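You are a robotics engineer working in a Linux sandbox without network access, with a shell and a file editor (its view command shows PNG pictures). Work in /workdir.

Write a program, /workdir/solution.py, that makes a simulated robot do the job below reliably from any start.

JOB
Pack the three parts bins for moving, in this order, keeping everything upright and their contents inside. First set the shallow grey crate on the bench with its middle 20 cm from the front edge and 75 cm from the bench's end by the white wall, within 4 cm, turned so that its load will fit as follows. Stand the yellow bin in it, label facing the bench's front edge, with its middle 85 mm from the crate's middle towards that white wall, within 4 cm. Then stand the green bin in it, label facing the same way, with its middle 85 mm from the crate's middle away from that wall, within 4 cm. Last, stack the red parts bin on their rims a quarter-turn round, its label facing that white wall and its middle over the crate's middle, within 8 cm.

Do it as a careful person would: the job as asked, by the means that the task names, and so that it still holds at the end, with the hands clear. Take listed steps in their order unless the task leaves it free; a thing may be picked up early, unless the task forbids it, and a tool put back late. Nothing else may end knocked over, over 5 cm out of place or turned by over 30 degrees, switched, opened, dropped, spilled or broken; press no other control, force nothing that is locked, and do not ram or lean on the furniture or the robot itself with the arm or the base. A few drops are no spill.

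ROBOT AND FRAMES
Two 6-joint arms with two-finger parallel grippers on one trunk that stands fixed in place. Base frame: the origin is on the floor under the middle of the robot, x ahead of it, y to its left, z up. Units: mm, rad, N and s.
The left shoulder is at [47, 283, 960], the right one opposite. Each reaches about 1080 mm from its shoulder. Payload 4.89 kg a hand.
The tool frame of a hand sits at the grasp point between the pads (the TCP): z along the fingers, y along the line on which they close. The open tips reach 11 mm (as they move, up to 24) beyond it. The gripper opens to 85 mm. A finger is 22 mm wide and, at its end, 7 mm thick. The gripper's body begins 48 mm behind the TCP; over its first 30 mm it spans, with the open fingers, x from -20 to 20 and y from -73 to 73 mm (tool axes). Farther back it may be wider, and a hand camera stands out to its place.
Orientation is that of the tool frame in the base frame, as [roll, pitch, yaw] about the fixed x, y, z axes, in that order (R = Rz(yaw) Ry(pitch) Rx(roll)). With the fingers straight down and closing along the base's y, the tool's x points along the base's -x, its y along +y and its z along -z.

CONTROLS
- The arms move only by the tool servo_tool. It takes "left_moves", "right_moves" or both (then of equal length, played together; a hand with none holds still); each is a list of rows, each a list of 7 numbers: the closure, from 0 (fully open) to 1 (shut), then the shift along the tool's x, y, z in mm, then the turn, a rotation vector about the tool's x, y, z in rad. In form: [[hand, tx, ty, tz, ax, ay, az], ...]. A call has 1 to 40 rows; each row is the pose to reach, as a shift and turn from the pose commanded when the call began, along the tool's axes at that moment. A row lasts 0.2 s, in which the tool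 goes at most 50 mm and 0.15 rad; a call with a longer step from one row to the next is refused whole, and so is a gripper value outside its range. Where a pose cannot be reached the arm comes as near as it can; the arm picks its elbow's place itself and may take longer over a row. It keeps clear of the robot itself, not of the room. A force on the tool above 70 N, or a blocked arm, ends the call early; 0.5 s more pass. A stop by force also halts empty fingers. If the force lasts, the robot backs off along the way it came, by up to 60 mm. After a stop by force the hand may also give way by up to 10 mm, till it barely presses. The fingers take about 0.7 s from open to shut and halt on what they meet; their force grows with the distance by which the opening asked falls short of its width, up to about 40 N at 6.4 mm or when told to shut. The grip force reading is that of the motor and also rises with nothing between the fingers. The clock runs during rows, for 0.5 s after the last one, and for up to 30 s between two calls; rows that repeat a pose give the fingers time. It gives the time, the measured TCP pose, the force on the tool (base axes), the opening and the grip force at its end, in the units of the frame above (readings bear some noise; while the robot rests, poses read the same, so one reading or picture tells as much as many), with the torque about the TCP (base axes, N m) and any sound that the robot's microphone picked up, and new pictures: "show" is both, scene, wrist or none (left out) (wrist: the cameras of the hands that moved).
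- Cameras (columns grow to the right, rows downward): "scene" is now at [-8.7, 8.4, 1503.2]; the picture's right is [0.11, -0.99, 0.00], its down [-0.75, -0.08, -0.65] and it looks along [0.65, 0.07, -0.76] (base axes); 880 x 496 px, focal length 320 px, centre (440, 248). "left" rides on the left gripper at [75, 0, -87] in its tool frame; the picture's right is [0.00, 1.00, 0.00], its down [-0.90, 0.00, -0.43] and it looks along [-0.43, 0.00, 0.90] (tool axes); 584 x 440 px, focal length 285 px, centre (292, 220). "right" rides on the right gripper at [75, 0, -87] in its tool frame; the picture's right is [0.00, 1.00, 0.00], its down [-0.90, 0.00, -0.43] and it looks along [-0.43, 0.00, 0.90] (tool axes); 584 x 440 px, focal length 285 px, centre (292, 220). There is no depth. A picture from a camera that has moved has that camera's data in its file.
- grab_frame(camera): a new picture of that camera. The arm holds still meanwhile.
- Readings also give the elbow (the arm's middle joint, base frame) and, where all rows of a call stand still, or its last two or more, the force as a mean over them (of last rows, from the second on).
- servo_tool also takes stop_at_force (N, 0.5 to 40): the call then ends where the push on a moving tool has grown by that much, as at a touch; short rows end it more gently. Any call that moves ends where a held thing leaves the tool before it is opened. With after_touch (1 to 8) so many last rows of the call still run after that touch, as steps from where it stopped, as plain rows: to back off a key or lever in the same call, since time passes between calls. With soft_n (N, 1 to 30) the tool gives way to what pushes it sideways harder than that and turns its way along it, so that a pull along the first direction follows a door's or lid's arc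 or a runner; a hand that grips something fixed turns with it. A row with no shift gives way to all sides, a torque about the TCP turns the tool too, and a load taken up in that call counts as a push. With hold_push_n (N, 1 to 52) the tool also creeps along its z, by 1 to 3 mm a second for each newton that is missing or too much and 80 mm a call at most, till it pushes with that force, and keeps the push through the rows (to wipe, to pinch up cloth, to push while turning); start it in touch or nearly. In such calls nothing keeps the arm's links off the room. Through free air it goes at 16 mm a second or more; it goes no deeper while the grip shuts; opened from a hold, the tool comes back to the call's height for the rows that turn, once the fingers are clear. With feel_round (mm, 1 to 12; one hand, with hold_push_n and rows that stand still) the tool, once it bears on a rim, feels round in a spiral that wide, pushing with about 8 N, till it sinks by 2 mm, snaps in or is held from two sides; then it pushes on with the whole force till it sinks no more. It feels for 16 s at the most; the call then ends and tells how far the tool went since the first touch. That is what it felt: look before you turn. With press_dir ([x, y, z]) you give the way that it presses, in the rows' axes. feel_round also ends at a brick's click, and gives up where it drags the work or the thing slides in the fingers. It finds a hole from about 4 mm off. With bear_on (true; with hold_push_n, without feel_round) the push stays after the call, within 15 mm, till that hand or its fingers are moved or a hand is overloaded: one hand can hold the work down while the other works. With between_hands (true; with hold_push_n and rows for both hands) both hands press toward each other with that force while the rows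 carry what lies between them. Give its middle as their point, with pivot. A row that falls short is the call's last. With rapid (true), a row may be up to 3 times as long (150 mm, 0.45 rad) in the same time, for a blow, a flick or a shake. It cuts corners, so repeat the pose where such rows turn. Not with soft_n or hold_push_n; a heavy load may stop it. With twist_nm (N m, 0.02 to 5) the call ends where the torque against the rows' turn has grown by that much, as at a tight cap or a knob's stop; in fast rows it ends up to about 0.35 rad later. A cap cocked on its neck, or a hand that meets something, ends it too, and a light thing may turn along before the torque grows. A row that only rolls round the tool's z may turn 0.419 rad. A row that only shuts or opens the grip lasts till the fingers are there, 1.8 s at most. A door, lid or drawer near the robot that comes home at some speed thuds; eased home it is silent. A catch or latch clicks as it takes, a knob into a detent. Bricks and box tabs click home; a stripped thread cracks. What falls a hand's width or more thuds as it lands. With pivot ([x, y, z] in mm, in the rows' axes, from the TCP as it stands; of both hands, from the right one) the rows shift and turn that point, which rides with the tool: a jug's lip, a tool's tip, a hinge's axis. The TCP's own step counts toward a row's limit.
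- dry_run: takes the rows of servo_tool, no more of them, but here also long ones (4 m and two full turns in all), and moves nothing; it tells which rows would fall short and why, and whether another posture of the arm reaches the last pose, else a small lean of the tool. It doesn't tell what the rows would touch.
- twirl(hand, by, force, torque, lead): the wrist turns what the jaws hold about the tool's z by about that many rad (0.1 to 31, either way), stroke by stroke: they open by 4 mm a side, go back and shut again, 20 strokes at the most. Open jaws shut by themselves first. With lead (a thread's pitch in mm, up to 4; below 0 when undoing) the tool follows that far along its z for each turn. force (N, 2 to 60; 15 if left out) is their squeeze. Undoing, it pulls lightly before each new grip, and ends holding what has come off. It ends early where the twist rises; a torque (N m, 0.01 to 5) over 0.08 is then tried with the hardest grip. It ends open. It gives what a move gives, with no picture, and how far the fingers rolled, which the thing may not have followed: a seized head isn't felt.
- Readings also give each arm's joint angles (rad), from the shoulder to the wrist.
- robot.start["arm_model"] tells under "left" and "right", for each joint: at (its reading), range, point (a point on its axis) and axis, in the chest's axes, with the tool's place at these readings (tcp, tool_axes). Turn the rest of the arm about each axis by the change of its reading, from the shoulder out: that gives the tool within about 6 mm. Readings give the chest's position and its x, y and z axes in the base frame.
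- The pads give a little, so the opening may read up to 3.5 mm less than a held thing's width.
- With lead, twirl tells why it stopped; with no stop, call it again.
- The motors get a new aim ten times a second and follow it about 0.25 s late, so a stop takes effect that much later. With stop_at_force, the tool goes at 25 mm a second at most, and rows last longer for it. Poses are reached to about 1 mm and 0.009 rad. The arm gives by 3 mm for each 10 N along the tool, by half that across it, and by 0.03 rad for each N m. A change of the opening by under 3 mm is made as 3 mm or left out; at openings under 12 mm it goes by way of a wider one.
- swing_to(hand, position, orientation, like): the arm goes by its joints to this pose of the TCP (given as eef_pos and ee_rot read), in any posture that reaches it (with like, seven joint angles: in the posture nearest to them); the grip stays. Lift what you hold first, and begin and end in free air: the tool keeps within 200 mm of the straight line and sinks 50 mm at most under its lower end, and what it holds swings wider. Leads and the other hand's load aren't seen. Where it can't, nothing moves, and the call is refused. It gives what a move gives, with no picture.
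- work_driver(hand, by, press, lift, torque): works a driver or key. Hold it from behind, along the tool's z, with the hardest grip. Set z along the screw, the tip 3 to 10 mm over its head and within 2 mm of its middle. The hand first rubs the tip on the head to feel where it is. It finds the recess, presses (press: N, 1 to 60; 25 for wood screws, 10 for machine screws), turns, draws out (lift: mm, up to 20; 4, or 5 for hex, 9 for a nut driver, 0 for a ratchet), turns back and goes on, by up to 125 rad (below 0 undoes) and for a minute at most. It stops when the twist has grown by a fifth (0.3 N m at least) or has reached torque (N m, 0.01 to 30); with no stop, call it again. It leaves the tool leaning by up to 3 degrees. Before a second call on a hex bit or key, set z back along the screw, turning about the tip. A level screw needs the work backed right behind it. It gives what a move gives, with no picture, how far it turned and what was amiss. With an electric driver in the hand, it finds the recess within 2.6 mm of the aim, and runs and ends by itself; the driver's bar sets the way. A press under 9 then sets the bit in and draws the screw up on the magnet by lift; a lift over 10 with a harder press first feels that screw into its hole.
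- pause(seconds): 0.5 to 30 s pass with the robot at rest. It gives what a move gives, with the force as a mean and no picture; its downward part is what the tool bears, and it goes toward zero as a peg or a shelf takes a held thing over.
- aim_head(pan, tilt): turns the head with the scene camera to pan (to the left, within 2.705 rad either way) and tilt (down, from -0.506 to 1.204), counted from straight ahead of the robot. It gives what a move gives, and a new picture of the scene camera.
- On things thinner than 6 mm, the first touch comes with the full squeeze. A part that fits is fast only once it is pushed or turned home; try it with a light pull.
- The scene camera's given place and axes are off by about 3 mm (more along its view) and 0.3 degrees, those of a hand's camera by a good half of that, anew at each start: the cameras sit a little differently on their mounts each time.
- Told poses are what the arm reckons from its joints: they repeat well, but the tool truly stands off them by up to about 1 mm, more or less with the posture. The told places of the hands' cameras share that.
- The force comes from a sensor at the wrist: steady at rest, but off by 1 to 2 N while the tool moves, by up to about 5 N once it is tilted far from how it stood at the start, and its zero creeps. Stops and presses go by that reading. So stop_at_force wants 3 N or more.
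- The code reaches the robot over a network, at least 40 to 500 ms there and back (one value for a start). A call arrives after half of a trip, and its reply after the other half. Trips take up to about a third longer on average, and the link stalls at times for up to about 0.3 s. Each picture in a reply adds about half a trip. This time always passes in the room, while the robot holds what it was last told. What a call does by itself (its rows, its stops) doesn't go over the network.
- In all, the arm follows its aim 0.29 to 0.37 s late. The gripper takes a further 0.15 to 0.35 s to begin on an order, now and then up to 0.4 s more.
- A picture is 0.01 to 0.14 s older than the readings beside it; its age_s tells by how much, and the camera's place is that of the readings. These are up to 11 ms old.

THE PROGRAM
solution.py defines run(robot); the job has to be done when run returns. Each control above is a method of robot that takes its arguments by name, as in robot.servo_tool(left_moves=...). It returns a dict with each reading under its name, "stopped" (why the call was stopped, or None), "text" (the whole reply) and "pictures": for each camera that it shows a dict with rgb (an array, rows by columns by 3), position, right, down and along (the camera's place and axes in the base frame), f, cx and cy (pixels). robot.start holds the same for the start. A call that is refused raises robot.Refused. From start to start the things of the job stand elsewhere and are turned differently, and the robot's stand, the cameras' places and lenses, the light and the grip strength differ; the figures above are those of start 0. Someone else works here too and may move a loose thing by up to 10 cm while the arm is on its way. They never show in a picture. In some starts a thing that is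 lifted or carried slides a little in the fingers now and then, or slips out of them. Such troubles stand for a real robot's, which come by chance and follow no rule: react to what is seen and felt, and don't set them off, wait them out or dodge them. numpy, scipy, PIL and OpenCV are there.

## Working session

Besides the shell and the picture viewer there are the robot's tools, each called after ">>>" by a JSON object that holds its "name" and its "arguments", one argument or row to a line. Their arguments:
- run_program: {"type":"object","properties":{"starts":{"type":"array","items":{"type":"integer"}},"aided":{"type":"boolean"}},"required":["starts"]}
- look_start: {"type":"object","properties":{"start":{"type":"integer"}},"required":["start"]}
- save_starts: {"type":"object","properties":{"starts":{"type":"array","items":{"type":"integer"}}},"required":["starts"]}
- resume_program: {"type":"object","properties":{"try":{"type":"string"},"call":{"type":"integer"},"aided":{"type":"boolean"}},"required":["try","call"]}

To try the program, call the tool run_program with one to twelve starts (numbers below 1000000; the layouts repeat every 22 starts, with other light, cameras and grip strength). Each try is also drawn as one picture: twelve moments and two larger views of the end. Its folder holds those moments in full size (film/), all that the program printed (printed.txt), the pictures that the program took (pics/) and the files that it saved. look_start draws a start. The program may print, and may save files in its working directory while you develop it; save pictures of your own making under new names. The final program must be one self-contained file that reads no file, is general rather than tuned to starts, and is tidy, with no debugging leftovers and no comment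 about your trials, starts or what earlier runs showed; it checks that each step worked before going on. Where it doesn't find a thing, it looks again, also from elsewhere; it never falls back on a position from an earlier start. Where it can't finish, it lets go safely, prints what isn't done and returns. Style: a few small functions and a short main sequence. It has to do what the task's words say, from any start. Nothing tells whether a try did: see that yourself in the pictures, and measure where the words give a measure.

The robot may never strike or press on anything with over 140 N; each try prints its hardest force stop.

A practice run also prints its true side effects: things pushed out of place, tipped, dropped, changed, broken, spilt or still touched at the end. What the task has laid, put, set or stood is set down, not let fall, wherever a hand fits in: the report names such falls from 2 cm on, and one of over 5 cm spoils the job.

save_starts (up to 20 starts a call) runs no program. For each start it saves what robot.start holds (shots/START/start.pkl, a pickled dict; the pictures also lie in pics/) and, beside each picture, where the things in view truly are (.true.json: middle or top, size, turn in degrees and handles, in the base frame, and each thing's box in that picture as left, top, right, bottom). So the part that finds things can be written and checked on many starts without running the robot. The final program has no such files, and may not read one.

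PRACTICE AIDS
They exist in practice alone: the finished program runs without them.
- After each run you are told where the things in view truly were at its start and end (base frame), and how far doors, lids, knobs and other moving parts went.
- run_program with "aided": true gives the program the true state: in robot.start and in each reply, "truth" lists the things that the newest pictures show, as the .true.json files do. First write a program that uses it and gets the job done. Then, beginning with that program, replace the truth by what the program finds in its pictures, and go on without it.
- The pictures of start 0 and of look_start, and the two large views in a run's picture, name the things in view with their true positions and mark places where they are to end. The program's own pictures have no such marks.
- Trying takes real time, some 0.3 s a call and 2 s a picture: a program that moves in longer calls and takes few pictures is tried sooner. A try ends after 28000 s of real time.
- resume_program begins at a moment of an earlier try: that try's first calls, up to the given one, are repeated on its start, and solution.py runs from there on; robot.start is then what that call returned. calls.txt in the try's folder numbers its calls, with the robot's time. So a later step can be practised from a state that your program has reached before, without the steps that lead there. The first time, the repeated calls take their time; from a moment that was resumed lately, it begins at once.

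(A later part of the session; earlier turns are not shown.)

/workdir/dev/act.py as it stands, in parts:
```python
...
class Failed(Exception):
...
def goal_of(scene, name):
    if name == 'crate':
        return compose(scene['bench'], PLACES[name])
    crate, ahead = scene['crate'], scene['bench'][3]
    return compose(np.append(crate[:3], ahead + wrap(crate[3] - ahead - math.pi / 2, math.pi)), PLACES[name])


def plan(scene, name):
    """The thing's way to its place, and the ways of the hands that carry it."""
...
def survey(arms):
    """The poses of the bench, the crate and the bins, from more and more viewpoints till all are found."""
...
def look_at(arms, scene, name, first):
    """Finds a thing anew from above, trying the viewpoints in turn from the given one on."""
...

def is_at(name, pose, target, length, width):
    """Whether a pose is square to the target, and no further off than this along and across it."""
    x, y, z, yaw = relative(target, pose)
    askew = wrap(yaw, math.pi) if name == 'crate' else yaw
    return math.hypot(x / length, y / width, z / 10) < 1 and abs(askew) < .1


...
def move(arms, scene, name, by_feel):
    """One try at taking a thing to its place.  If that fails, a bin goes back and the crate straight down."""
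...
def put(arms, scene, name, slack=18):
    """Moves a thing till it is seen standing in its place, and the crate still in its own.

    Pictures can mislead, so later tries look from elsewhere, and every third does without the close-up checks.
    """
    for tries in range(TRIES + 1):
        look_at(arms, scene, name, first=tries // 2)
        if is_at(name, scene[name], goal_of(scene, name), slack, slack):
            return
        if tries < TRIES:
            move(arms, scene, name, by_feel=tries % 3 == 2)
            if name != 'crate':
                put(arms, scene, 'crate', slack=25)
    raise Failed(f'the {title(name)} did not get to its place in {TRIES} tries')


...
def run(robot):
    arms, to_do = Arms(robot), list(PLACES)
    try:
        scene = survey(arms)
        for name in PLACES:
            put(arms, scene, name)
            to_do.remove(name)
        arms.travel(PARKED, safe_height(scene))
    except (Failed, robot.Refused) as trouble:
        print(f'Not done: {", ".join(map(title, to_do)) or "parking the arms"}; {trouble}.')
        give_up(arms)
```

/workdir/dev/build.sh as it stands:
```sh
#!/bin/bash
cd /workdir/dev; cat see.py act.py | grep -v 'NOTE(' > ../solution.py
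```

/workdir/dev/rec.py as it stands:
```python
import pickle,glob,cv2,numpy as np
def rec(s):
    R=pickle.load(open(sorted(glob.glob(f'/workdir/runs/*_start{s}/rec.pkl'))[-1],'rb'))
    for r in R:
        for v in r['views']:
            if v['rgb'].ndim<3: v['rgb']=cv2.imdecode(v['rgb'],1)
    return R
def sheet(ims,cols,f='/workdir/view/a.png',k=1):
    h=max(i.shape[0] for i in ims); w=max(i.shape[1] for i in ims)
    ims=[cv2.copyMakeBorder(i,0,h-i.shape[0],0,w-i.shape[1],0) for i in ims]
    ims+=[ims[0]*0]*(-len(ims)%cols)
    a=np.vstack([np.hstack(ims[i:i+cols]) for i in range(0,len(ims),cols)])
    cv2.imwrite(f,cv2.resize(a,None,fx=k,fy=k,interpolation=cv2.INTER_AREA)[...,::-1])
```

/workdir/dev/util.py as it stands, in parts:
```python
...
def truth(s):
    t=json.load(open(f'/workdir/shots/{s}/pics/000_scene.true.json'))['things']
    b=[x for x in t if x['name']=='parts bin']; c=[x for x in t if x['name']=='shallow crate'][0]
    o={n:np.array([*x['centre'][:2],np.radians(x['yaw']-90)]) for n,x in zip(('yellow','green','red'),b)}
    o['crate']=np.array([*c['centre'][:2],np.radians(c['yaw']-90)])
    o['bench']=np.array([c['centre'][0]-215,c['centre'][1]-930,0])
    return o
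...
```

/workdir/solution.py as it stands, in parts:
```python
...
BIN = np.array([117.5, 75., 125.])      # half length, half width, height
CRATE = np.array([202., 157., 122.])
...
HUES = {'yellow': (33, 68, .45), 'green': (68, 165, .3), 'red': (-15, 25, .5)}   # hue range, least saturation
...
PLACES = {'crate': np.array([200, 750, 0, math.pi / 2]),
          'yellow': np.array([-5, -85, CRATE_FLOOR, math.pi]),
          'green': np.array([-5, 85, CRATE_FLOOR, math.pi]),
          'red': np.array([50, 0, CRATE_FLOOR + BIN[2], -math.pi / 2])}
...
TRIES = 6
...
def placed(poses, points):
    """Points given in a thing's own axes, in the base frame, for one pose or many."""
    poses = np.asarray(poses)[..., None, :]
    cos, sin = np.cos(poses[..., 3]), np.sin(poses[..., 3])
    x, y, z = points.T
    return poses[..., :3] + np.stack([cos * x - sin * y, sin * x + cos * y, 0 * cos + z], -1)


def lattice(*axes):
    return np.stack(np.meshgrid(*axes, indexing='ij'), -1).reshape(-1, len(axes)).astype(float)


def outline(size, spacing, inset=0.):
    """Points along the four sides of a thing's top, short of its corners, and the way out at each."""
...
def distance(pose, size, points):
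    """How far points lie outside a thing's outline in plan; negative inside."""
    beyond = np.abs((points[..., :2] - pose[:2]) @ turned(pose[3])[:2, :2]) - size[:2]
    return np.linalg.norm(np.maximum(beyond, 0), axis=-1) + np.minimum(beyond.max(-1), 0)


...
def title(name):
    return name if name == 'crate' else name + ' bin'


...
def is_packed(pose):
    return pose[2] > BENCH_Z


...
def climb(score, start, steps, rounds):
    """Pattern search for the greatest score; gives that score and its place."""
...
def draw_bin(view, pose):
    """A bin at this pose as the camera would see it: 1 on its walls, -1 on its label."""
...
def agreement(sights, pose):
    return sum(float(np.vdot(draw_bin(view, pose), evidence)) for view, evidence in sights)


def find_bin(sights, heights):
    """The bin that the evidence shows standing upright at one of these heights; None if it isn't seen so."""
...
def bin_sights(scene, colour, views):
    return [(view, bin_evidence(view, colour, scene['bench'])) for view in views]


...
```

>>> {"name": "run_program", "arguments": {
  "starts": [123457,314159,777778,104,111,116],
  "aided": true
}}

```text
start 123457: the program ran to its end; ended at 220 s after 132 calls; force stops 0; side effects: none; picture: runs/016_start123457/film.png
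truly, at the start (base frame, mm): shallow crate middle [715.0, 230.0, 911.0], turned -90.0 degrees; finishing end top [800.0, 100.0, 850.0], turned -90.0 degrees; parts bin middle [640.0, -300.0, 912.0], turned -90.0 degrees; parts bin middle [616.0, 576.0, 912.0], turned -80.0 degrees; parts bin middle [602.0, -581.0, 912.0], turned -36.0 degrees; bolt middle [574.0, -308.0, 863.0], turned -82.0 degrees; bolt middle [640.0, -300.0, 863.0], turned -90.0 degrees
truly, at the end (base frame, mm): shallow crate middle [695.0, 54.0, 911.0], turned 0.0 degrees; finishing end top [800.0, 100.0, 850.0], turned -90.0 degrees; parts bin middle [690.0, -35.0, 917.0], turned -90.0 degrees; parts bin middle [694.0, 138.0, 917.0], turned -90.0 degrees; parts bin middle [747.0, 51.0, 1042.0], turned -1.0 degrees
truly, parts that move: top drawer unit drawer slides from 0 (shut) to 375 (open) mm: 0 at the start, 0 to 0 on the way, 0 at the end; blow gun trigger turns from 0 (shut) to 12 (open) degrees: -0 at the start, -0 to -0 on the way, -0 at the end
32 carry crate STOP stopped in row 8 (right hand): the held thing left the tool; the comma [991.5, 996.3]
32 carry crate SLID [ 1.4  3.7 17.6 -0.7  2.  21.8] tilt 5.0
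32 carry failed crate
100 carry yellow SLID [-0.7 -1.3  7.9] tilt 2.0
161 lower green SLID [ 0.3 -0.4  9.1] tilt 0.0
198 carry red SLID [-0.1  0.8 19.3] tilt 2.0

start 314159: the program ran to its end; ended at 242 s after 115 calls; force stops 0; side effects: none; picture: runs/016_start314159/film.png
truly, at the start (base frame, mm): shallow crate middle [715.0, 230.0, 911.0], turned -90.0 degrees; finishing end top [800.0, 100.0, 850.0], turned -90.0 degrees; parts bin middle [640.0, -300.0, 912.0], turned -90.0 degrees; parts bin middle [628.0, 643.0, 912.0], turned -92.0 degrees; parts bin middle [600.0, -573.0, 912.0], turned -64.0 degrees
truly, at the end (base frame, mm): shallow crate middle [696.0, 47.0, 911.0], turned 0.0 degrees; finishing end top [800.0, 100.0, 850.0], turned -90.0 degrees; parts bin middle [689.0, -40.0, 917.0], turned -90.0 degrees; parts bin middle [685.0, 133.0, 917.0], turned -90.0 degrees; parts bin middle [744.0, 44.0, 1042.0], turned 0.0 degrees
truly, parts that move: top drawer unit drawer slides from 0 (shut) to 375 (open) mm: 0 at the start, 0 to 0 on the way, 0 at the end; blow gun trigger turns from 0 (shut) to 12 (open) degrees: -0 at the start, -0 to -0 on the way, -0 at the end

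start 777778: the program ran to its end; ended at 208 s after 111 calls; force stops 0; side effects: none; picture: runs/016_start777778/film.png
truly, at the start (base frame, mm): shallow crate middle [765.0, 180.0, 911.0], turned -90.0 degrees; finishing end top [850.0, 50.0, 850.0], turned -90.0 degrees; parts bin middle [664.0, -341.0, 912.0], turned 72.0 degrees; parts bin middle [646.0, 580.0, 912.0], turned -106.0 degrees; parts bin middle [639.0, -603.0, 912.0], turned 14.0 degrees; bolt middle [664.0, -341.0, 863.0], turned 72.0 degrees
truly, at the end (base frame, mm): shallow crate middle [747.0, 3.0, 911.0], turned 0.0 degrees; finishing end top [850.0, 50.0, 850.0], turned -90.0 degrees; parts bin middle [748.0, -83.0, 917.0], turned -90.0 degrees; parts bin middle [740.0, 91.0, 917.0], turned -90.0 degrees; parts bin middle [797.0, 9.0, 1042.0], turned 0.0 degrees
truly, parts that move: top drawer unit drawer slides from 0 (shut) to 375 (open) mm: 0 at the start, 0 to 0 on the way, 0 at the end; blow gun trigger turns from 0 (shut) to 12 (open) degrees: -0 at the start, -0 to -0 on the way, -0 at the end
23 pick_up crate SLID [ 1.3  3.2 12.5  2.1  1.3 12.5] tilt 4.0
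28 carry crate SLID [-0.9  3.9 25.3  1.4  0.5 17.1] tilt 5.0
80 carry yellow SLID [-1.3 -1.7 12.6] tilt 2.0

start 104: the program ran to its end; ended at 198 s after 110 calls; force stops 0; side effects: none; picture: runs/016_start104/film.png
truly, at the start (base frame, mm): shallow crate middle [665.0, 280.0, 911.0], turned -90.0 degrees; finishing end top [750.0, 150.0, 850.0], turned -90.0 degrees; parts bin middle [559.0, -303.0, 912.0], turned 94.0 degrees; parts bin middle [563.0, 693.0, 912.0], turned 65.0 degrees; parts bin middle [618.0, -521.0, 912.0], turned -87.0 degrees
truly, at the end (base frame, mm): shallow crate middle [646.0, 98.0, 911.0], turned 0.0 degrees; finishing end top [750.0, 150.0, 850.0], turned -90.0 degrees; parts bin middle [652.0, 16.0, 917.0], turned -90.0 degrees; parts bin middle [629.0, 186.0, 917.0], turned -90.0 degrees; parts bin middle [695.0, 95.0, 1042.0], turned 0.0 degrees
truly, parts that move: top drawer unit drawer slides from 0 (shut) to 375 (open) mm: 0 at the start, 0 to 0 on the way, 0 at the end

start 111: the program ran to its end; ended at 220 s after 111 calls; force stops 0; side effects: none; picture: runs/016_start111/film.png
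truly, at the start (base frame, mm): shallow crate middle [765.0, 180.0, 911.0], turned -90.0 degrees; finishing end top [850.0, 50.0, 850.0], turned -90.0 degrees; parts bin middle [665.0, -330.0, 912.0], turned 107.0 degrees; parts bin middle [693.0, 439.0, 912.0], turned 91.0 degrees; parts bin middle [712.0, -609.0, 912.0], turned -19.0 degrees; eye bolt middle [693.0, 439.0, 858.0], turned 91.0 degrees
truly, at the end (base frame, mm): shallow crate middle [745.0, 0.0, 911.0], turned 0.0 degrees; finishing end top [850.0, 50.0, 850.0], turned -90.0 degrees; parts bin middle [743.0, -88.0, 917.0], turned -90.0 degrees; parts bin middle [731.0, 83.0, 917.0], turned -90.0 degrees; parts bin middle [793.0, 1.0, 1042.0], turned 0.0 degrees
truly, parts that move: top drawer unit drawer slides from 0 (shut) to 375 (open) mm: 0 at the start, 0 to 0 on the way, 0 at the end; blow gun trigger turns from 0 (shut) to 12 (open) degrees: -0 at the start, -0 to -0 on the way, -0 at the end
2 survey green SEEN BAD green [-6.5 59.   0.5 42. ]

start 116: the program ran to its end; ended at 237 s after 108 calls; force stops 0; side effects: none; picture: runs/016_start116/film.png
truly, at the start (base frame, mm): shallow crate middle [665.0, 230.0, 911.0], turned -90.0 degrees; finishing end top [750.0, 100.0, 850.0], turned -90.0 degrees; parts bin middle [590.0, -300.0, 912.0], turned -90.0 degrees; parts bin middle [625.0, 666.0, 912.0], turned -11.0 degrees; parts bin middle [548.0, -569.0, 912.0], turned 60.0 degrees
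truly, at the end (base frame, mm): shallow crate middle [648.0, 39.0, 911.0], turned 0.0 degrees; finishing end top [750.0, 100.0, 850.0], turned -90.0 degrees; parts bin middle [644.0, -48.0, 917.0], turned -90.0 degrees; parts bin middle [642.0, 121.0, 917.0], turned -90.0 degrees; parts bin middle [701.0, 40.0, 1042.0], turned 0.0 degrees
truly, parts that move: top drawer unit drawer slides from 0 (shut) to 375 (open) mm: 0 at the start, 0 to 0 on the way, 0 at the end; blow gun trigger turns from 0 (shut) to 12 (open) degrees: -0 at the start, -0 to -0 on the way, -0 at the end
83 carry yellow SLID [ 0.1  1.1 16.3] tilt 2.0
```

```bash
cd /workdir/dev; cat > t_v.py <<'E'
import re,glob,collections,numpy as np,sys
E=collections.defaultdict(list)
for f in glob.glob('/workdir/runs/01[0126]_*/log.txt'):
    k=0; n=0
    for l in open(f):
        if 'VIEW' in l: k=int(l.split()[1])
        if 'NOT FOUND' in l: print(f,l)
        m=re.search(r'SEEN (\w+) err \[(.*)\]',l)
        if m:
            n+=1; E[('survey' if n<=4 else 'view%d'%k,'crate' if m[1]=='crate' else 'bin')].append([float(x) for x in m[2].split()])
for k,v in sorted(E.items()): v=np.array(v); print(k,len(v),'mean',v.mean(0).round(1),'max',np.abs(v).max(0).round(1))
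sys.path.insert(0,'/workdir')
from solution import *
from rec import rec,sheet
r=rec(111)[0]; T=r['true']['green'][:4]-[0,0,62,0]; scene={'bench':np.array([546,-750,850,0.])}
S=bin_sights(scene,'green',r['views']); p=find_bin(S,[850.]); print(p,agreement(S,p),T,agreement(S,T),climb(lambda q:agreement(S,q),T,[4,4,0,.04],3))
ims=[]
for v in r['views'][:2]:
    im=v['rgb'].copy()
    for q,c in ((T,(255,255,255)),(p,(255,0,255))):
        cv2.drawContours(im,cv2.findContours(np.uint8(draw_bin(v,q)!=0),0,1)[0],-1,c,1)
    ims.append(im[:440,:584])
sheet(ims,2)
E
python t_v.py
```

```text
('survey', 'bin') 63 mean [ 2.7 -0.   0.5  0.5] max [ 9.5 59.   0.5 42. ]
('survey', 'crate') 21 mean [ 1.1 -0.1  0.   0.1] max [4.5 3.5 0.  0.5]
('view0', 'bin') 91 mean [ 1.9 -0.8  0.5 -0. ] max [8.  3.5 0.5 1.2]
('view0', 'crate') 116 mean [ 1.9 -0.9  0.  -0. ] max [6.5 5.  0.  1. ]
('view1', 'bin') 9 mean [ 3.2 -1.1  0.5  0.1] max [6.  3.5 0.5 1.7]
('view1', 'crate') 14 mean [ 0.6 -0.7  0.  -0.2] max [3.5 3.5 0.  0.8]
('view2', 'bin') 15 mean [ 3.8 -1.   0.5 -0.1] max [6.5 3.  0.5 1.5]
('view2', 'crate') 7 mean [-1.1 -0.3  0.  -0. ] max [3.  3.  0.  0.6]
('view3', 'bin') 12 mean [ 3.4 -1.2  0.5 -0.2] max [10.   4.   0.5  1.4]
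('view3', 'crate') 10 mean [ 1.  -1.5  0.   0.1] max [3.5 4.  0.  0.5]
[686.5 498.  850.    0.8] 6517.0 [693. 439. 850.   0.] 5760.0 (6451.0, array([698., 451., 850.,   0.]))
```

View /workdir/view/a.png

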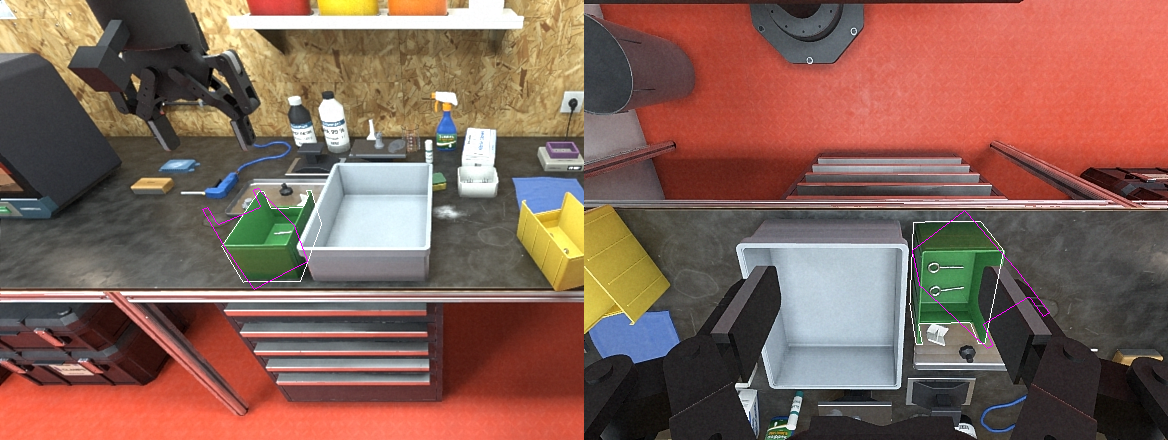

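```bash
cd /workdir/dev
python - <<'E'
def rep(a,b):
    global s
    assert s.count(a)==1,(s.count(a),a)
    s=s.replace(a,b)
s=open('act.py').read()
rep('''def is_at(name,''','''def look_round(arms, scene, but=None):
    """Finds the loose bins anew, one by one, so that plans keep clear of where they really stand."""
    for colour in HUES:
        if colour != but and not is_packed(scene[colour]):
            look_at(arms, scene, colour, first=0)


def is_at(name,''')
rep('''        if tries < TRIES:
            move(arms, scene, name, by_feel=tries % 3 == 2)
            if name != 'crate':
                put(arms, scene, 'crate', slack=25)
    raise Failed(f'the {title(name)} did not get to its place in {TRIES} tries')
''','''        if tries == TRIES:
            raise Failed(f'the {title(name)} did not get to its place in {TRIES} tries')
        if tries:
            look_round(arms, scene, but=name)
        move(arms, scene, name, by_feel=tries % 3 == 2)
        if name != 'crate':
            put(arms, scene, 'crate', slack=25)
''')
rep('''        scene = survey(arms)
''','''        scene = survey(arms)
        look_round(arms, scene)
''')
open('act.py','w').write(s)
E
./build.sh
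cat > t_mc.py <<'E'
import sys; sys.path.insert(0,'/workdir')
from util import truth
from solution import *
from multiprocessing import Pool
np.set_printoptions(precision=0,suppress=True)
def rim(n,p):
    S=CRATE if n=='crate' else BIN
    return placed(p,np.vstack([outline(S,20)[0],lattice([-1,1],[-1,1],[1])*S]))
def job(s):
    rng=np.random.default_rng(s); out=[]; N=0
    for who in PLACES:
      for k in range(8 if who=='crate' else 14):
        t={k:np.array([v[0],v[1],850,v[2]]) for k,v in truth(s).items()}
        for n in PLACES:
            if n==who: break
            t[n]=goal_of(t,n)
        a,d=rng.uniform(0,6.3),rng.uniform(40,100); p=t[who]+[d*np.cos(a),d*np.sin(a),0,rng.uniform(-.3,.3)]
        R=rim(who,p)
        if any(distance(t[o],CRATE if o=='crate' else BIN,R).min()<3 for o in PLACES if o!=who): continue
        if R[:,1].min()<t['bench'][1]-20 or R[:,0].min()<t['bench'][0]-20: continue
        t[who]=p; N+=1
        try: plan(t,who)
        except Failed: out.append((s,who,p[:2].round().tolist(),round(np.degrees(p[3]))))
    return N,out
with Pool(2) as P: R=P.map(job,range(22))
F=sum((r[1] for r in R),[]); print(sum(r[0] for r in R),'cases',len(F),'infeasible'); print(*F[:25],sep='\n')
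E
time OMP_NUM_THREADS=1 python t_mc.py
```

```text
535 cases 0 infeasible

real	0m54.870s
user	1m40.255s
sys	0m0.139s
```

>>> {"name": "run_program", "arguments": {
  "starts": [200,201,202,203,204,205,206,207,208,209,210]
}}

```text
start 200: the program ran to its end; ended at 265 s after 122 calls; force stops 0; side effects: none; picture: runs/017_start200/film.png
truly, at the start (base frame, mm): shallow crate middle [765.0, 230.0, 911.0], turned -90.0 degrees; finishing end top [850.0, 100.0, 850.0], turned -90.0 degrees; parts bin middle [690.0, -300.0, 912.0], turned -90.0 degrees; parts bin middle [680.0, 679.0, 912.0], turned -76.0 degrees; parts bin middle [711.0, -519.0, 912.0], turned 168.0 degrees; bolt middle [624.0, -308.0, 863.0], turned -82.0 degrees
truly, at the end (base frame, mm): shallow crate middle [747.0, 46.0, 911.0], turned 0.0 degrees; finishing end top [850.0, 100.0, 850.0], turned -90.0 degrees; parts bin middle [738.0, -41.0, 917.0], turned -89.0 degrees; parts bin middle [738.0, 130.0, 917.0], turned -90.0 degrees; parts bin middle [797.0, 43.0, 1042.0], turned 0.0 degrees; steel flat washer middle [797.0, 43.0, 985.0], turned 0.0 degrees; steel flat washer middle [789.0, 109.0, 985.0], turned -8.0 degrees; steel flat washer middle [808.0, -22.0, 985.0], turned 9.0 degrees; bolt middle [738.0, -41.0, 868.0], turned -89.0 degrees; eye bolt middle [738.0, 130.0, 863.0], turned -90.0 degrees; bolt middle [672.0, -50.0, 868.0], turned -81.0 degrees; eye bolt middle [672.0, 123.0, 863.0], turned -82.0 degrees; bolt middle [804.0, -33.0, 868.0], turned -97.0 degrees; eye bolt middle [804.0, 138.0, 863.0], turned -98.0 degrees; scrap tub middle [1000.0, -80.0, 880.0], turned -90.0 degrees
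truly, parts that move: top drawer unit drawer slides from 0 (shut) to 375 (open) mm: 0 at the start, 0 to 0 on the way, 0 at the end; second drawer unit drawer slides from 0 (shut) to 375 (open) mm: 0 at the start, 0 to 0 on the way, 0 at the end; blow gun trigger turns from 0 (shut) to 12 (open) degrees: -0 at the start, -0 to -0 on the way, -0 at the end

start 201: the program ran to its end; ended at 265 s after 150 calls; force stops 0; side effects: none; picture: runs/017_start201/film.png
truly, at the start (base frame, mm): shallow crate middle [715.0, 230.0, 911.0], turned -90.0 degrees; finishing end top [800.0, 100.0, 850.0], turned -90.0 degrees; parts bin middle [640.0, -300.0, 912.0], turned -90.0 degrees; parts bin middle [617.0, 604.0, 912.0], turned 60.0 degrees; parts bin middle [637.0, -476.0, 912.0], turned -83.0 degrees
truly, at the end (base frame, mm): shallow crate middle [698.0, 52.0, 911.0], turned 180.0 degrees; finishing end top [800.0, 100.0, 850.0], turned -90.0 degrees; parts bin middle [690.0, -32.0, 917.0], turned -90.0 degrees; parts bin middle [696.0, 139.0, 917.0], turned -90.0 degrees; parts bin middle [749.0, 49.0, 1042.0], turned 0.0 degrees
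truly, parts that move: top drawer unit drawer slides from 0 (shut) to 375 (open) mm: 0 at the start, 0 to 0 on the way, 0 at the end

start 202: the program ran to its end; ended at 207 s after 119 calls; force stops 0; side effects: none; picture: runs/017_start202/film.png
truly, at the start (base frame, mm): shallow crate middle [715.0, 180.0, 911.0], turned -90.0 degrees; finishing end top [800.0, 50.0, 850.0], turned -90.0 degrees; parts bin middle [640.0, -350.0, 912.0], turned -90.0 degrees; parts bin middle [683.0, 472.0, 912.0], turned -3.0 degrees; parts bin middle [608.0, -607.0, 912.0], turned 80.0 degrees; eye bolt middle [687.0, 406.0, 858.0], turned 5.0 degrees; eye bolt middle [683.0, 472.0, 858.0], turned -3.0 degrees; eye bolt middle [679.0, 538.0, 858.0], turned -11.0 degrees
truly, at the end (base frame, mm): shallow crate middle [699.0, -2.0, 911.0], turned 0.0 degrees; finishing end top [800.0, 50.0, 850.0], turned -90.0 degrees; parts bin middle [696.0, -87.0, 917.0], turned -90.0 degrees; parts bin middle [694.0, 84.0, 917.0], turned -90.0 degrees; parts bin middle [748.0, -9.0, 1042.0], turned 0.0 degrees
truly, parts that move: top drawer unit drawer slides from 0 (shut) to 375 (open) mm: 0 at the start, 0 to 0 on the way, 0 at the end; second drawer unit drawer slides from 0 (shut) to 375 (open) mm: 0 at the start, 0 to 0 on the way, 0 at the end

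start 203: the program ran to its end; ended at 233 s after 127 calls; force stops 0; side effects: none; picture: runs/017_start203/film.png
truly, at the start (base frame, mm): shallow crate middle [765.0, 230.0, 911.0], turned -90.0 degrees; finishing end top [850.0, 100.0, 850.0], turned -90.0 degrees; parts bin middle [671.0, -281.0, 912.0], turned -91.0 degrees; parts bin middle [671.0, 575.0, 912.0], turned -72.0 degrees; parts bin middle [663.0, -576.0, 912.0], turned 142.0 degrees; bolt middle [605.0, -287.0, 863.0], turned -83.0 degrees; bolt middle [671.0, -281.0, 863.0], turned -91.0 degrees
truly, at the end (base frame, mm): shallow crate middle [745.0, 46.0, 911.0], turned 1.0 degrees; finishing end top [850.0, 100.0, 850.0], turned -90.0 degrees; parts bin middle [741.0, -35.0, 917.0], turned -90.0 degrees; parts bin middle [736.0, 136.0, 917.0], turned -89.0 degrees; parts bin middle [794.0, 51.0, 1042.0], turned 1.0 degrees
truly, parts that move: top drawer unit drawer slides from 0 (shut) to 375 (open) mm: 0 at the start, 0 to 0 on the way, 0 at the end; blow gun trigger turns from 0 (shut) to 12 (open) degrees: -0 at the start, -0 to -0 on the way, -0 at the end

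start 204: the program ran to its end; ended at 214 s after 120 calls; force stops 0; side effects: none; picture: runs/017_start204/film.png
truly, at the start (base frame, mm): shallow crate middle [665.0, 230.0, 911.0], turned -90.0 degrees; finishing end top [750.0, 100.0, 850.0], turned -90.0 degrees; parts bin middle [590.0, -300.0, 912.0], turned -90.0 degrees; parts bin middle [625.0, 666.0, 912.0], turned -11.0 degrees; parts bin middle [548.0, -569.0, 912.0], turned 60.0 degrees
truly, at the end (base frame, mm): shallow crate middle [647.0, 38.0, 911.0], turned 0.0 degrees; finishing end top [750.0, 100.0, 850.0], turned -90.0 degrees; parts bin middle [640.0, -45.0, 917.0], turned -91.0 degrees; parts bin middle [642.0, 126.0, 917.0], turned -90.0 degrees; parts bin middle [696.0, 41.0, 1042.0], turned -1.0 degrees
truly, parts that move: top drawer unit drawer slides from 0 (shut) to 375 (open) mm: 0 at the start, 0 to 0 on the way, 0 at the end; blow gun trigger turns from 0 (shut) to 12 (open) degrees: -0 at the start, -0 to -0 on the way, -0 at the end

start 205: the program ran to its end; ended at 239 s after 120 calls; force stops 0; side effects: none; picture: runs/017_start205/film.png
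truly, at the start (base frame, mm): shallow crate middle [665.0, 230.0, 911.0], turned -90.0 degrees; finishing end top [750.0, 100.0, 850.0], turned -90.0 degrees; parts bin middle [590.0, -300.0, 912.0], turned -90.0 degrees; parts bin middle [566.0, 624.0, 912.0], turned -67.0 degrees; parts bin middle [540.0, -547.0, 912.0], turned 6.0 degrees
truly, at the end (base frame, mm): shallow crate middle [647.0, 50.0, 911.0], turned 0.0 degrees; finishing end top [750.0, 100.0, 850.0], turned -90.0 degrees; parts bin middle [641.0, -35.0, 917.0], turned -90.0 degrees; parts bin middle [640.0, 136.0, 917.0], turned -89.0 degrees; parts bin middle [696.0, 50.0, 1042.0], turned 0.0 degrees
truly, parts that move: top drawer unit drawer slides from 0 (shut) to 375 (open) mm: 0 at the start, 0 to 0 on the way, 0 at the end; blow gun trigger turns from 0 (shut) to 12 (open) degrees: -0 at the start, -0 to -0 on the way, -0 at the end

start 206: the program ran to its end; ended at 216 s after 122 calls; force stops 0; side effects: none; picture: runs/017_start206/film.png
truly, at the start (base frame, mm): shallow crate middle [665.0, 180.0, 911.0], turned -90.0 degrees; finishing end top [750.0, 50.0, 850.0], turned -90.0 degrees; parts bin middle [590.0, -350.0, 912.0], turned -90.0 degrees; parts bin middle [567.0, 579.0, 912.0], turned -123.0 degrees; parts bin middle [548.0, -575.0, 912.0], turned -42.0 degrees; bolt middle [524.0, -358.0, 863.0], turned -82.0 degrees; bolt middle [590.0, -350.0, 863.0], turned -90.0 degrees
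truly, at the end (base frame, mm): shallow crate middle [646.0, -1.0, 911.0], turned 0.0 degrees; finishing end top [750.0, 50.0, 850.0], turned -90.0 degrees; parts bin middle [642.0, -83.0, 917.0], turned -90.0 degrees; parts bin middle [640.0, 85.0, 917.0], turned -90.0 degrees; parts bin middle [698.0, -2.0, 1042.0], turned 0.0 degrees
truly, parts that move: top drawer unit drawer slides from 0 (shut) to 375 (open) mm: 0 at the start, 0 to 0 on the way, 0 at the end; blow gun trigger turns from 0 (shut) to 12 (open) degrees: -0 at the start, -0 to -0 on the way, -0 at the end

start 207: the program ran to its end; ended at 213 s after 118 calls; force stops 0; side effects: none; picture: runs/017_start207/film.png
truly, at the start (base frame, mm): shallow crate middle [765.0, 180.0, 911.0], turned -90.0 degrees; finishing end top [850.0, 50.0, 850.0], turned -90.0 degrees; parts bin middle [690.0, -350.0, 912.0], turned -90.0 degrees; parts bin middle [710.0, 498.0, 912.0], turned 169.0 degrees; parts bin middle [677.0, -562.0, 912.0], turned -94.0 degrees; bolt middle [624.0, -358.0, 863.0], turned -82.0 degrees; bolt middle [690.0, -350.0, 863.0], turned -90.0 degrees
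truly, at the end (base frame, mm): shallow crate middle [746.0, -6.0, 911.0], turned 0.0 degrees; finishing end top [850.0, 50.0, 850.0], turned -90.0 degrees; parts bin middle [739.0, -92.0, 917.0], turned -90.0 degrees; parts bin middle [743.0, 79.0, 917.0], turned -90.0 degrees; parts bin middle [796.0, -10.0, 1042.0], turned 0.0 degrees
truly, parts that move: top drawer unit drawer slides from 0 (shut) to 375 (open) mm: 0 at the start, 0 to 0 on the way, 0 at the end; blow gun trigger turns from 0 (shut) to 12 (open) degrees: -0 at the start, -0 to -0 on the way, -0 at the end; second drawer unit drawer slides from 0 (shut) to 375 (open) mm: 0 at the start, 0 to 0 on the way, 0 at the end

start 208: the program ran to its end; ended at 200 s after 118 calls; force stops 0; side effects: none; picture: runs/017_start208/film.png
truly, at the start (base frame, mm): shallow crate middle [715.0, 180.0, 911.0], turned -90.0 degrees; finishing end top [800.0, 50.0, 850.0], turned -90.0 degrees; parts bin middle [606.0, -350.0, 912.0], turned -126.0 degrees; parts bin middle [587.0, 488.0, 912.0], turned -87.0 degrees; parts bin middle [618.0, -576.0, 912.0], turned 88.0 degrees; bolt middle [548.0, -318.0, 863.0], turned -118.0 degrees; bolt middle [606.0, -350.0, 863.0], turned -126.0 degrees; bolt middle [664.0, -382.0, 863.0], turned -134.0 degrees; eye bolt middle [522.0, 476.0, 858.0], turned -79.0 degrees
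truly, at the end (base frame, mm): shallow crate middle [696.0, -5.0, 911.0], turned 0.0 degrees; finishing end top [800.0, 50.0, 850.0], turned -90.0 degrees; parts bin middle [688.0, -86.0, 917.0], turned -90.0 degrees; parts bin middle [685.0, 85.0, 917.0], turned -91.0 degrees; parts bin middle [742.0, -2.0, 1042.0], turned -1.0 degrees
truly, parts that move: top drawer unit drawer slides from 0 (shut) to 375 (open) mm: 0 at the start, 0 to 0 on the way, 0 at the end; blow gun trigger turns from 0 (shut) to 12 (open) degrees: -0 at the start, -0 to -0 on the way, -0 at the end

start 209: the program ran to its end; ended at 239 s after 121 calls; force stops 0; side effects: none; picture: runs/017_start209/film.png
truly, at the start (base frame, mm): shallow crate middle [715.0, 230.0, 911.0], turned -90.0 degrees; finishing end top [800.0, 100.0, 850.0], turned -90.0 degrees; parts bin middle [640.0, -300.0, 912.0], turned -90.0 degrees; parts bin middle [632.0, 568.0, 912.0], turned -2.0 degrees; parts bin middle [610.0, -541.0, 912.0], turned -45.0 degrees
truly, at the end (base frame, mm): shallow crate middle [696.0, 47.0, 911.0], turned 0.0 degrees; finishing end top [800.0, 100.0, 850.0], turned -90.0 degrees; parts bin middle [689.0, -38.0, 917.0], turned -90.0 degrees; parts bin middle [690.0, 134.0, 917.0], turned -90.0 degrees; parts bin middle [743.0, 53.0, 1042.0], turned 0.0 degrees
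truly, parts that move: top drawer unit drawer slides from 0 (shut) to 375 (open) mm: 0 at the start, 0 to 0 on the way, 0 at the end

start 210: the program ran to its end; ended at 216 s after 120 calls; force stops 0; side effects: none; picture: runs/017_start210/film.png
truly, at the start (base frame, mm): shallow crate middle [765.0, 180.0, 911.0], turned -90.0 degrees; finishing end top [850.0, 50.0, 850.0], turned -90.0 degrees; parts bin middle [664.0, -341.0, 912.0], turned 72.0 degrees; parts bin middle [646.0, 580.0, 912.0], turned -106.0 degrees; parts bin middle [639.0, -603.0, 912.0], turned 14.0 degrees
truly, at the end (base frame, mm): shallow crate middle [747.0, 2.0, 911.0], turned 0.0 degrees; finishing end top [850.0, 50.0, 850.0], turned -90.0 degrees; parts bin middle [741.0, -86.0, 917.0], turned -90.0 degrees; parts bin middle [743.0, 89.0, 917.0], turned -90.0 degrees; parts bin middle [795.0, 2.0, 1042.0], turned -1.0 degrees
truly, parts that move: top drawer unit drawer slides from 0 (shut) to 375 (open) mm: 0 at the start, 0 to 0 on the way, 0 at the end; second drawer unit drawer slides from 0 (shut) to 375 (open) mm: 0 at the start, 0 to 0 on the way, 0 at the end; blow gun trigger turns from 0 (shut) to 12 (open) degrees: -0 at the start, -0 to -0 on the way, -0 at the end
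```

>>> {"name": "run_program", "arguments": {
  "starts": [220011,330012,440013,550014,660015,770016,880017,990018,110019,22020,44021]
}}

```text
start 220011: the program ran to its end; ended at 203 s after 120 calls; force stops 0; side effects: none; picture: runs/018_start220011/film.png
truly, at the start (base frame, mm): shallow crate middle [715.0, 230.0, 911.0], turned -90.0 degrees; finishing end top [800.0, 100.0, 850.0], turned -90.0 degrees; parts bin middle [640.0, -300.0, 912.0], turned -90.0 degrees; parts bin middle [632.0, 568.0, 912.0], turned -2.0 degrees; parts bin middle [610.0, -541.0, 912.0], turned -45.0 degrees; bolt middle [574.0, -308.0, 863.0], turned -82.0 degrees
truly, at the end (base frame, mm): shallow crate middle [692.0, 50.0, 911.0], turned 0.0 degrees; finishing end top [800.0, 100.0, 850.0], turned -90.0 degrees; parts bin middle [687.0, -32.0, 917.0], turned -90.0 degrees; parts bin middle [684.0, 138.0, 917.0], turned -90.0 degrees; parts bin middle [740.0, 55.0, 1042.0], turned 0.0 degrees
truly, parts that move: top drawer unit drawer slides from 0 (shut) to 375 (open) mm: 0 at the start, 0 to 0 on the way, 0 at the end

start 330012: the program ran to its end; ended at 232 s after 122 calls; force stops 0; side effects: none; picture: runs/018_start330012/film.png
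truly, at the start (base frame, mm): shallow crate middle [765.0, 180.0, 911.0], turned -90.0 degrees; finishing end top [850.0, 50.0, 850.0], turned -90.0 degrees; parts bin middle [664.0, -341.0, 912.0], turned 72.0 degrees; parts bin middle [646.0, 580.0, 912.0], turned -106.0 degrees; parts bin middle [639.0, -603.0, 912.0], turned 14.0 degrees
truly, at the end (base frame, mm): shallow crate middle [745.0, 5.0, 911.0], turned 0.0 degrees; finishing end top [850.0, 50.0, 850.0], turned -90.0 degrees; parts bin middle [738.0, -79.0, 917.0], turned -90.0 degrees; parts bin middle [742.0, 91.0, 917.0], turned -90.0 degrees; parts bin middle [794.0, 6.0, 1042.0], turned 0.0 degrees
truly, parts that move: top drawer unit drawer slides from 0 (shut) to 375 (open) mm: 0 at the start, 0 to 0 on the way, 0 at the end; second drawer unit drawer slides from 0 (shut) to 375 (open) mm: 0 at the start, 0 to 0 on the way, 0 at the end; blow gun trigger turns from 0 (shut) to 12 (open) degrees: -0 at the start, -0 to -0 on the way, -0 at the end

start 440013: the program ran to its end; ended at 254 s after 122 calls; force stops 0; side effects: none; picture: runs/018_start440013/film.png
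truly, at the start (base frame, mm): shallow crate middle [765.0, 230.0, 911.0], turned -90.0 degrees; finishing end top [850.0, 100.0, 850.0], turned -90.0 degrees; parts bin middle [662.0, -288.0, 912.0], turned -91.0 degrees; parts bin middle [651.0, 614.0, 912.0], turned 121.0 degrees; parts bin middle [672.0, -522.0, 912.0], turned -66.0 degrees
truly, at the end (base frame, mm): shallow crate middle [747.0, 54.0, 911.0], turned 0.0 degrees; finishing end top [850.0, 100.0, 850.0], turned -90.0 degrees; parts bin middle [746.0, -31.0, 917.0], turned -90.0 degrees; parts bin middle [749.0, 140.0, 917.0], turned -90.0 degrees; parts bin middle [799.0, 56.0, 1042.0], turned 0.0 degrees
truly, parts that move: top drawer unit drawer slides from 0 (shut) to 375 (open) mm: 0 at the start, 0 to 0 on the way, 0 at the end; blow gun trigger turns from 0 (shut) to 12 (open) degrees: -0 at the start, -0 to -0 on the way, -0 at the end

start 550014: the program ran to its end; ended at 300 s after 175 calls; force stops 0; side effects: none; picture: runs/018_start550014/film.png
truly, at the start (base frame, mm): shallow crate middle [665.0, 230.0, 911.0], turned -90.0 degrees; parts bin middle [590.0, -300.0, 912.0], turned -90.0 degrees; parts bin middle [548.0, 668.0, 912.0], turned 120.0 degrees; parts bin middle [542.0, -483.0, 912.0], turned 93.0 degrees
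truly, at the end (base frame, mm): shallow crate middle [651.0, 53.0, 911.0], turned 0.0 degrees; finishing end top [750.0, 100.0, 850.0], turned -90.0 degrees; parts bin middle [647.0, -31.0, 917.0], turned -89.0 degrees; parts bin middle [646.0, 139.0, 917.0], turned -90.0 degrees; parts bin middle [699.0, 57.0, 1042.0], turned 1.0 degrees
truly, parts that move: top drawer unit drawer slides from 0 (shut) to 375 (open) mm: 0 at the start, 0 to 0 on the way, 0 at the end; blow gun trigger turns from 0 (shut) to 12 (open) degrees: -0 at the start, -0 to -0 on the way, -0 at the end

start 660015: the program ran to its end; ended at 206 s after 121 calls; force stops 0; side effects: none; picture: runs/018_start660015/film.png
truly, at the start (base frame, mm): shallow crate middle [715.0, 230.0, 911.0], turned -90.0 degrees; finishing end top [800.0, 100.0, 850.0], turned -90.0 degrees; parts bin middle [640.0, -300.0, 912.0], turned -90.0 degrees; parts bin middle [616.0, 576.0, 912.0], turned -80.0 degrees; parts bin middle [602.0, -581.0, 912.0], turned -36.0 degrees; bolt middle [574.0, -308.0, 863.0], turned -82.0 degrees; bolt middle [640.0, -300.0, 863.0], turned -90.0 degrees; bolt middle [706.0, -292.0, 863.0], turned -98.0 degrees; eye bolt middle [553.0, 556.0, 858.0], turned -72.0 degrees
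truly, at the end (base frame, mm): shallow crate middle [698.0, 42.0, 911.0], turned 0.0 degrees; finishing end top [800.0, 100.0, 850.0], turned -90.0 degrees; parts bin middle [692.0, -45.0, 917.0], turned -90.0 degrees; parts bin middle [692.0, 128.0, 917.0], turned -90.0 degrees; parts bin middle [748.0, 42.0, 1042.0], turned 0.0 degrees
truly, parts that move: top drawer unit drawer slides from 0 (shut) to 375 (open) mm: 0 at the start, 0 to 0 on the way, 0 at the end; blow gun trigger turns from 0 (shut) to 12 (open) degrees: -0 at the start, -0 to -0 on the way, -0 at the end

start 770016: the program ran to its end; ended at 219 s after 122 calls; force stops 0; side effects: none; picture: runs/018_start770016/film.png
truly, at the start (base frame, mm): shallow crate middle [665.0, 280.0, 911.0], turned -90.0 degrees; parts bin middle [559.0, -303.0, 912.0], turned 94.0 degrees; parts bin middle [563.0, 693.0, 912.0], turned 65.0 degrees; parts bin middle [618.0, -521.0, 912.0], turned -87.0 degrees
truly, at the end (base frame, mm): shallow crate middle [647.0, 96.0, 911.0], turned 0.0 degrees; finishing end top [750.0, 150.0, 850.0], turned -90.0 degrees; parts bin middle [641.0, 11.0, 917.0], turned -90.0 degrees; parts bin middle [641.0, 181.0, 917.0], turned -90.0 degrees; parts bin middle [695.0, 94.0, 1042.0], turned 0.0 degrees
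truly, parts that move: top drawer unit drawer slides from 0 (shut) to 375 (open) mm: 0 at the start, 0 to 0 on the way, 0 at the end

start 880017: the program ran to its end; ended at 199 s after 120 calls; force stops 0; side effects: none; picture: runs/018_start880017/film.png
truly, at the start (base frame, mm): shallow crate middle [715.0, 230.0, 911.0], turned -90.0 degrees; finishing end top [800.0, 100.0, 850.0], turned -90.0 degrees; parts bin middle [640.0, -300.0, 912.0], turned -90.0 degrees; parts bin middle [618.0, 560.0, 912.0], turned -120.0 degrees; parts bin middle [595.0, -588.0, 912.0], turned 41.0 degrees
truly, at the end (base frame, mm): shallow crate middle [701.0, 41.0, 911.0], turned 0.0 degrees; finishing end top [800.0, 100.0, 850.0], turned -90.0 degrees; parts bin middle [694.0, -45.0, 917.0], turned -90.0 degrees; parts bin middle [693.0, 127.0, 917.0], turned -90.0 degrees; parts bin middle [753.0, 49.0, 1042.0], turned 0.0 degrees
truly, parts that move: top drawer unit drawer slides from 0 (shut) to 375 (open) mm: 0 at the start, 0 to 0 on the way, 0 at the end; blow gun trigger turns from 0 (shut) to 12 (open) degrees: -0 at the start, -0 to -0 on the way, -0 at the end

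start 990018: the program ran to its end; ended at 273 s after 150 calls; force stops 0; side effects: none; picture: runs/018_start990018/film.png
truly, at the start (base frame, mm): shallow crate middle [715.0, 230.0, 911.0], turned -90.0 degrees; finishing end top [800.0, 100.0, 850.0], turned -90.0 degrees; parts bin middle [640.0, -300.0, 912.0], turned -90.0 degrees; parts bin middle [641.0, 538.0, 912.0], turned -86.0 degrees; parts bin middle [636.0, -573.0, 912.0], turned 175.0 degrees; bolt middle [574.0, -308.0, 863.0], turned -82.0 degrees; bolt middle [640.0, -300.0, 863.0], turned -90.0 degrees
truly, at the end (base frame, mm): shallow crate middle [696.0, 48.0, 911.0], turned 180.0 degrees; finishing end top [800.0, 100.0, 850.0], turned -90.0 degrees; parts bin middle [689.0, -39.0, 917.0], turned -91.0 degrees; parts bin middle [690.0, 131.0, 917.0], turned -91.0 degrees; parts bin middle [744.0, 43.0, 1042.0], turned -1.0 degrees
truly, parts that move: top drawer unit drawer slides from 0 (shut) to 375 (open) mm: 0 at the start, 0 to 0 on the way, 0 at the end; blow gun trigger turns from 0 (shut) to 12 (open) degrees: -0 at the start, -0 to -0 on the way, -0 at the end

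start 110019: the program ran to its end; ended at 233 s after 121 calls; force stops 0; side effects: none; picture: runs/018_start110019/film.png
truly, at the start (base frame, mm): shallow crate middle [715.0, 230.0, 911.0], turned -90.0 degrees; finishing end top [800.0, 100.0, 850.0], turned -90.0 degrees; parts bin middle [640.0, -300.0, 912.0], turned -90.0 degrees; parts bin middle [617.0, 687.0, 912.0], turned 67.0 degrees; parts bin middle [632.0, -521.0, 912.0], turned 14.0 degrees
truly, at the end (base frame, mm): shallow crate middle [698.0, 50.0, 911.0], turned 0.0 degrees; finishing end top [800.0, 100.0, 850.0], turned -90.0 degrees; parts bin middle [687.0, -37.0, 917.0], turned -90.0 degrees; parts bin middle [691.0, 134.0, 917.0], turned -90.0 degrees; parts bin middle [747.0, 51.0, 1042.0], turned 0.0 degrees
truly, parts that move: top drawer unit drawer slides from 0 (shut) to 375 (open) mm: 0 at the start, 0 to 0 on the way, 0 at the end; blow gun trigger turns from 0 (shut) to 12 (open) degrees: -0 at the start, -0 to -0 on the way, -0 at the end

start 22020: the program ran to its end; ended at 212 s after 125 calls; force stops 0; side effects: none; picture: runs/018_start22020/film.png
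truly, at the start (base frame, mm): shallow crate middle [765.0, 180.0, 911.0], turned -90.0 degrees; finishing end top [850.0, 50.0, 850.0], turned -90.0 degrees; parts bin middle [690.0, -350.0, 912.0], turned -90.0 degrees; parts bin middle [683.0, 625.0, 912.0], turned 18.0 degrees; parts bin middle [662.0, -611.0, 912.0], turned 116.0 degrees
truly, at the end (base frame, mm): shallow crate middle [747.0, -2.0, 911.0], turned 0.0 degrees; finishing end top [850.0, 50.0, 850.0], turned -90.0 degrees; parts bin middle [738.0, -90.0, 917.0], turned -90.0 degrees; parts bin middle [728.0, 84.0, 917.0], turned -90.0 degrees; parts bin middle [796.0, -4.0, 1042.0], turned 0.0 degrees
truly, parts that move: top drawer unit drawer slides from 0 (shut) to 375 (open) mm: 0 at the start, 0 to 0 on the way, 0 at the end; blow gun trigger turns from 0 (shut) to 12 (open) degrees: -0 at the start, -0 to -0 on the way, -0 at the end

start 44021: the program ran to its end; ended at 254 s after 150 calls; force stops 0; side effects: none; picture: runs/018_start44021/film.png
truly, at the start (base frame, mm): shallow crate middle [715.0, 230.0, 911.0], turned -90.0 degrees; finishing end top [800.0, 100.0, 850.0], turned -90.0 degrees; parts bin middle [640.0, -300.0, 912.0], turned -90.0 degrees; parts bin middle [628.0, 643.0, 912.0], turned -92.0 degrees; parts bin middle [600.0, -573.0, 912.0], turned -64.0 degrees
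truly, at the end (base frame, mm): shallow crate middle [695.0, 46.0, 911.0], turned 0.0 degrees; finishing end top [800.0, 100.0, 850.0], turned -90.0 degrees; parts bin middle [693.0, -41.0, 917.0], turned -90.0 degrees; parts bin middle [691.0, 130.0, 917.0], turned -91.0 degrees; parts bin middle [745.0, 45.0, 1042.0], turned 0.0 degrees
truly, parts that move: top drawer unit drawer slides from 0 (shut) to 375 (open) mm: 0 at the start, 0 to 0 on the way, 0 at the end; blow gun trigger turns from 0 (shut) to 12 (open) degrees: -0 at the start, -0 to -0 on the way, -0 at the end
```

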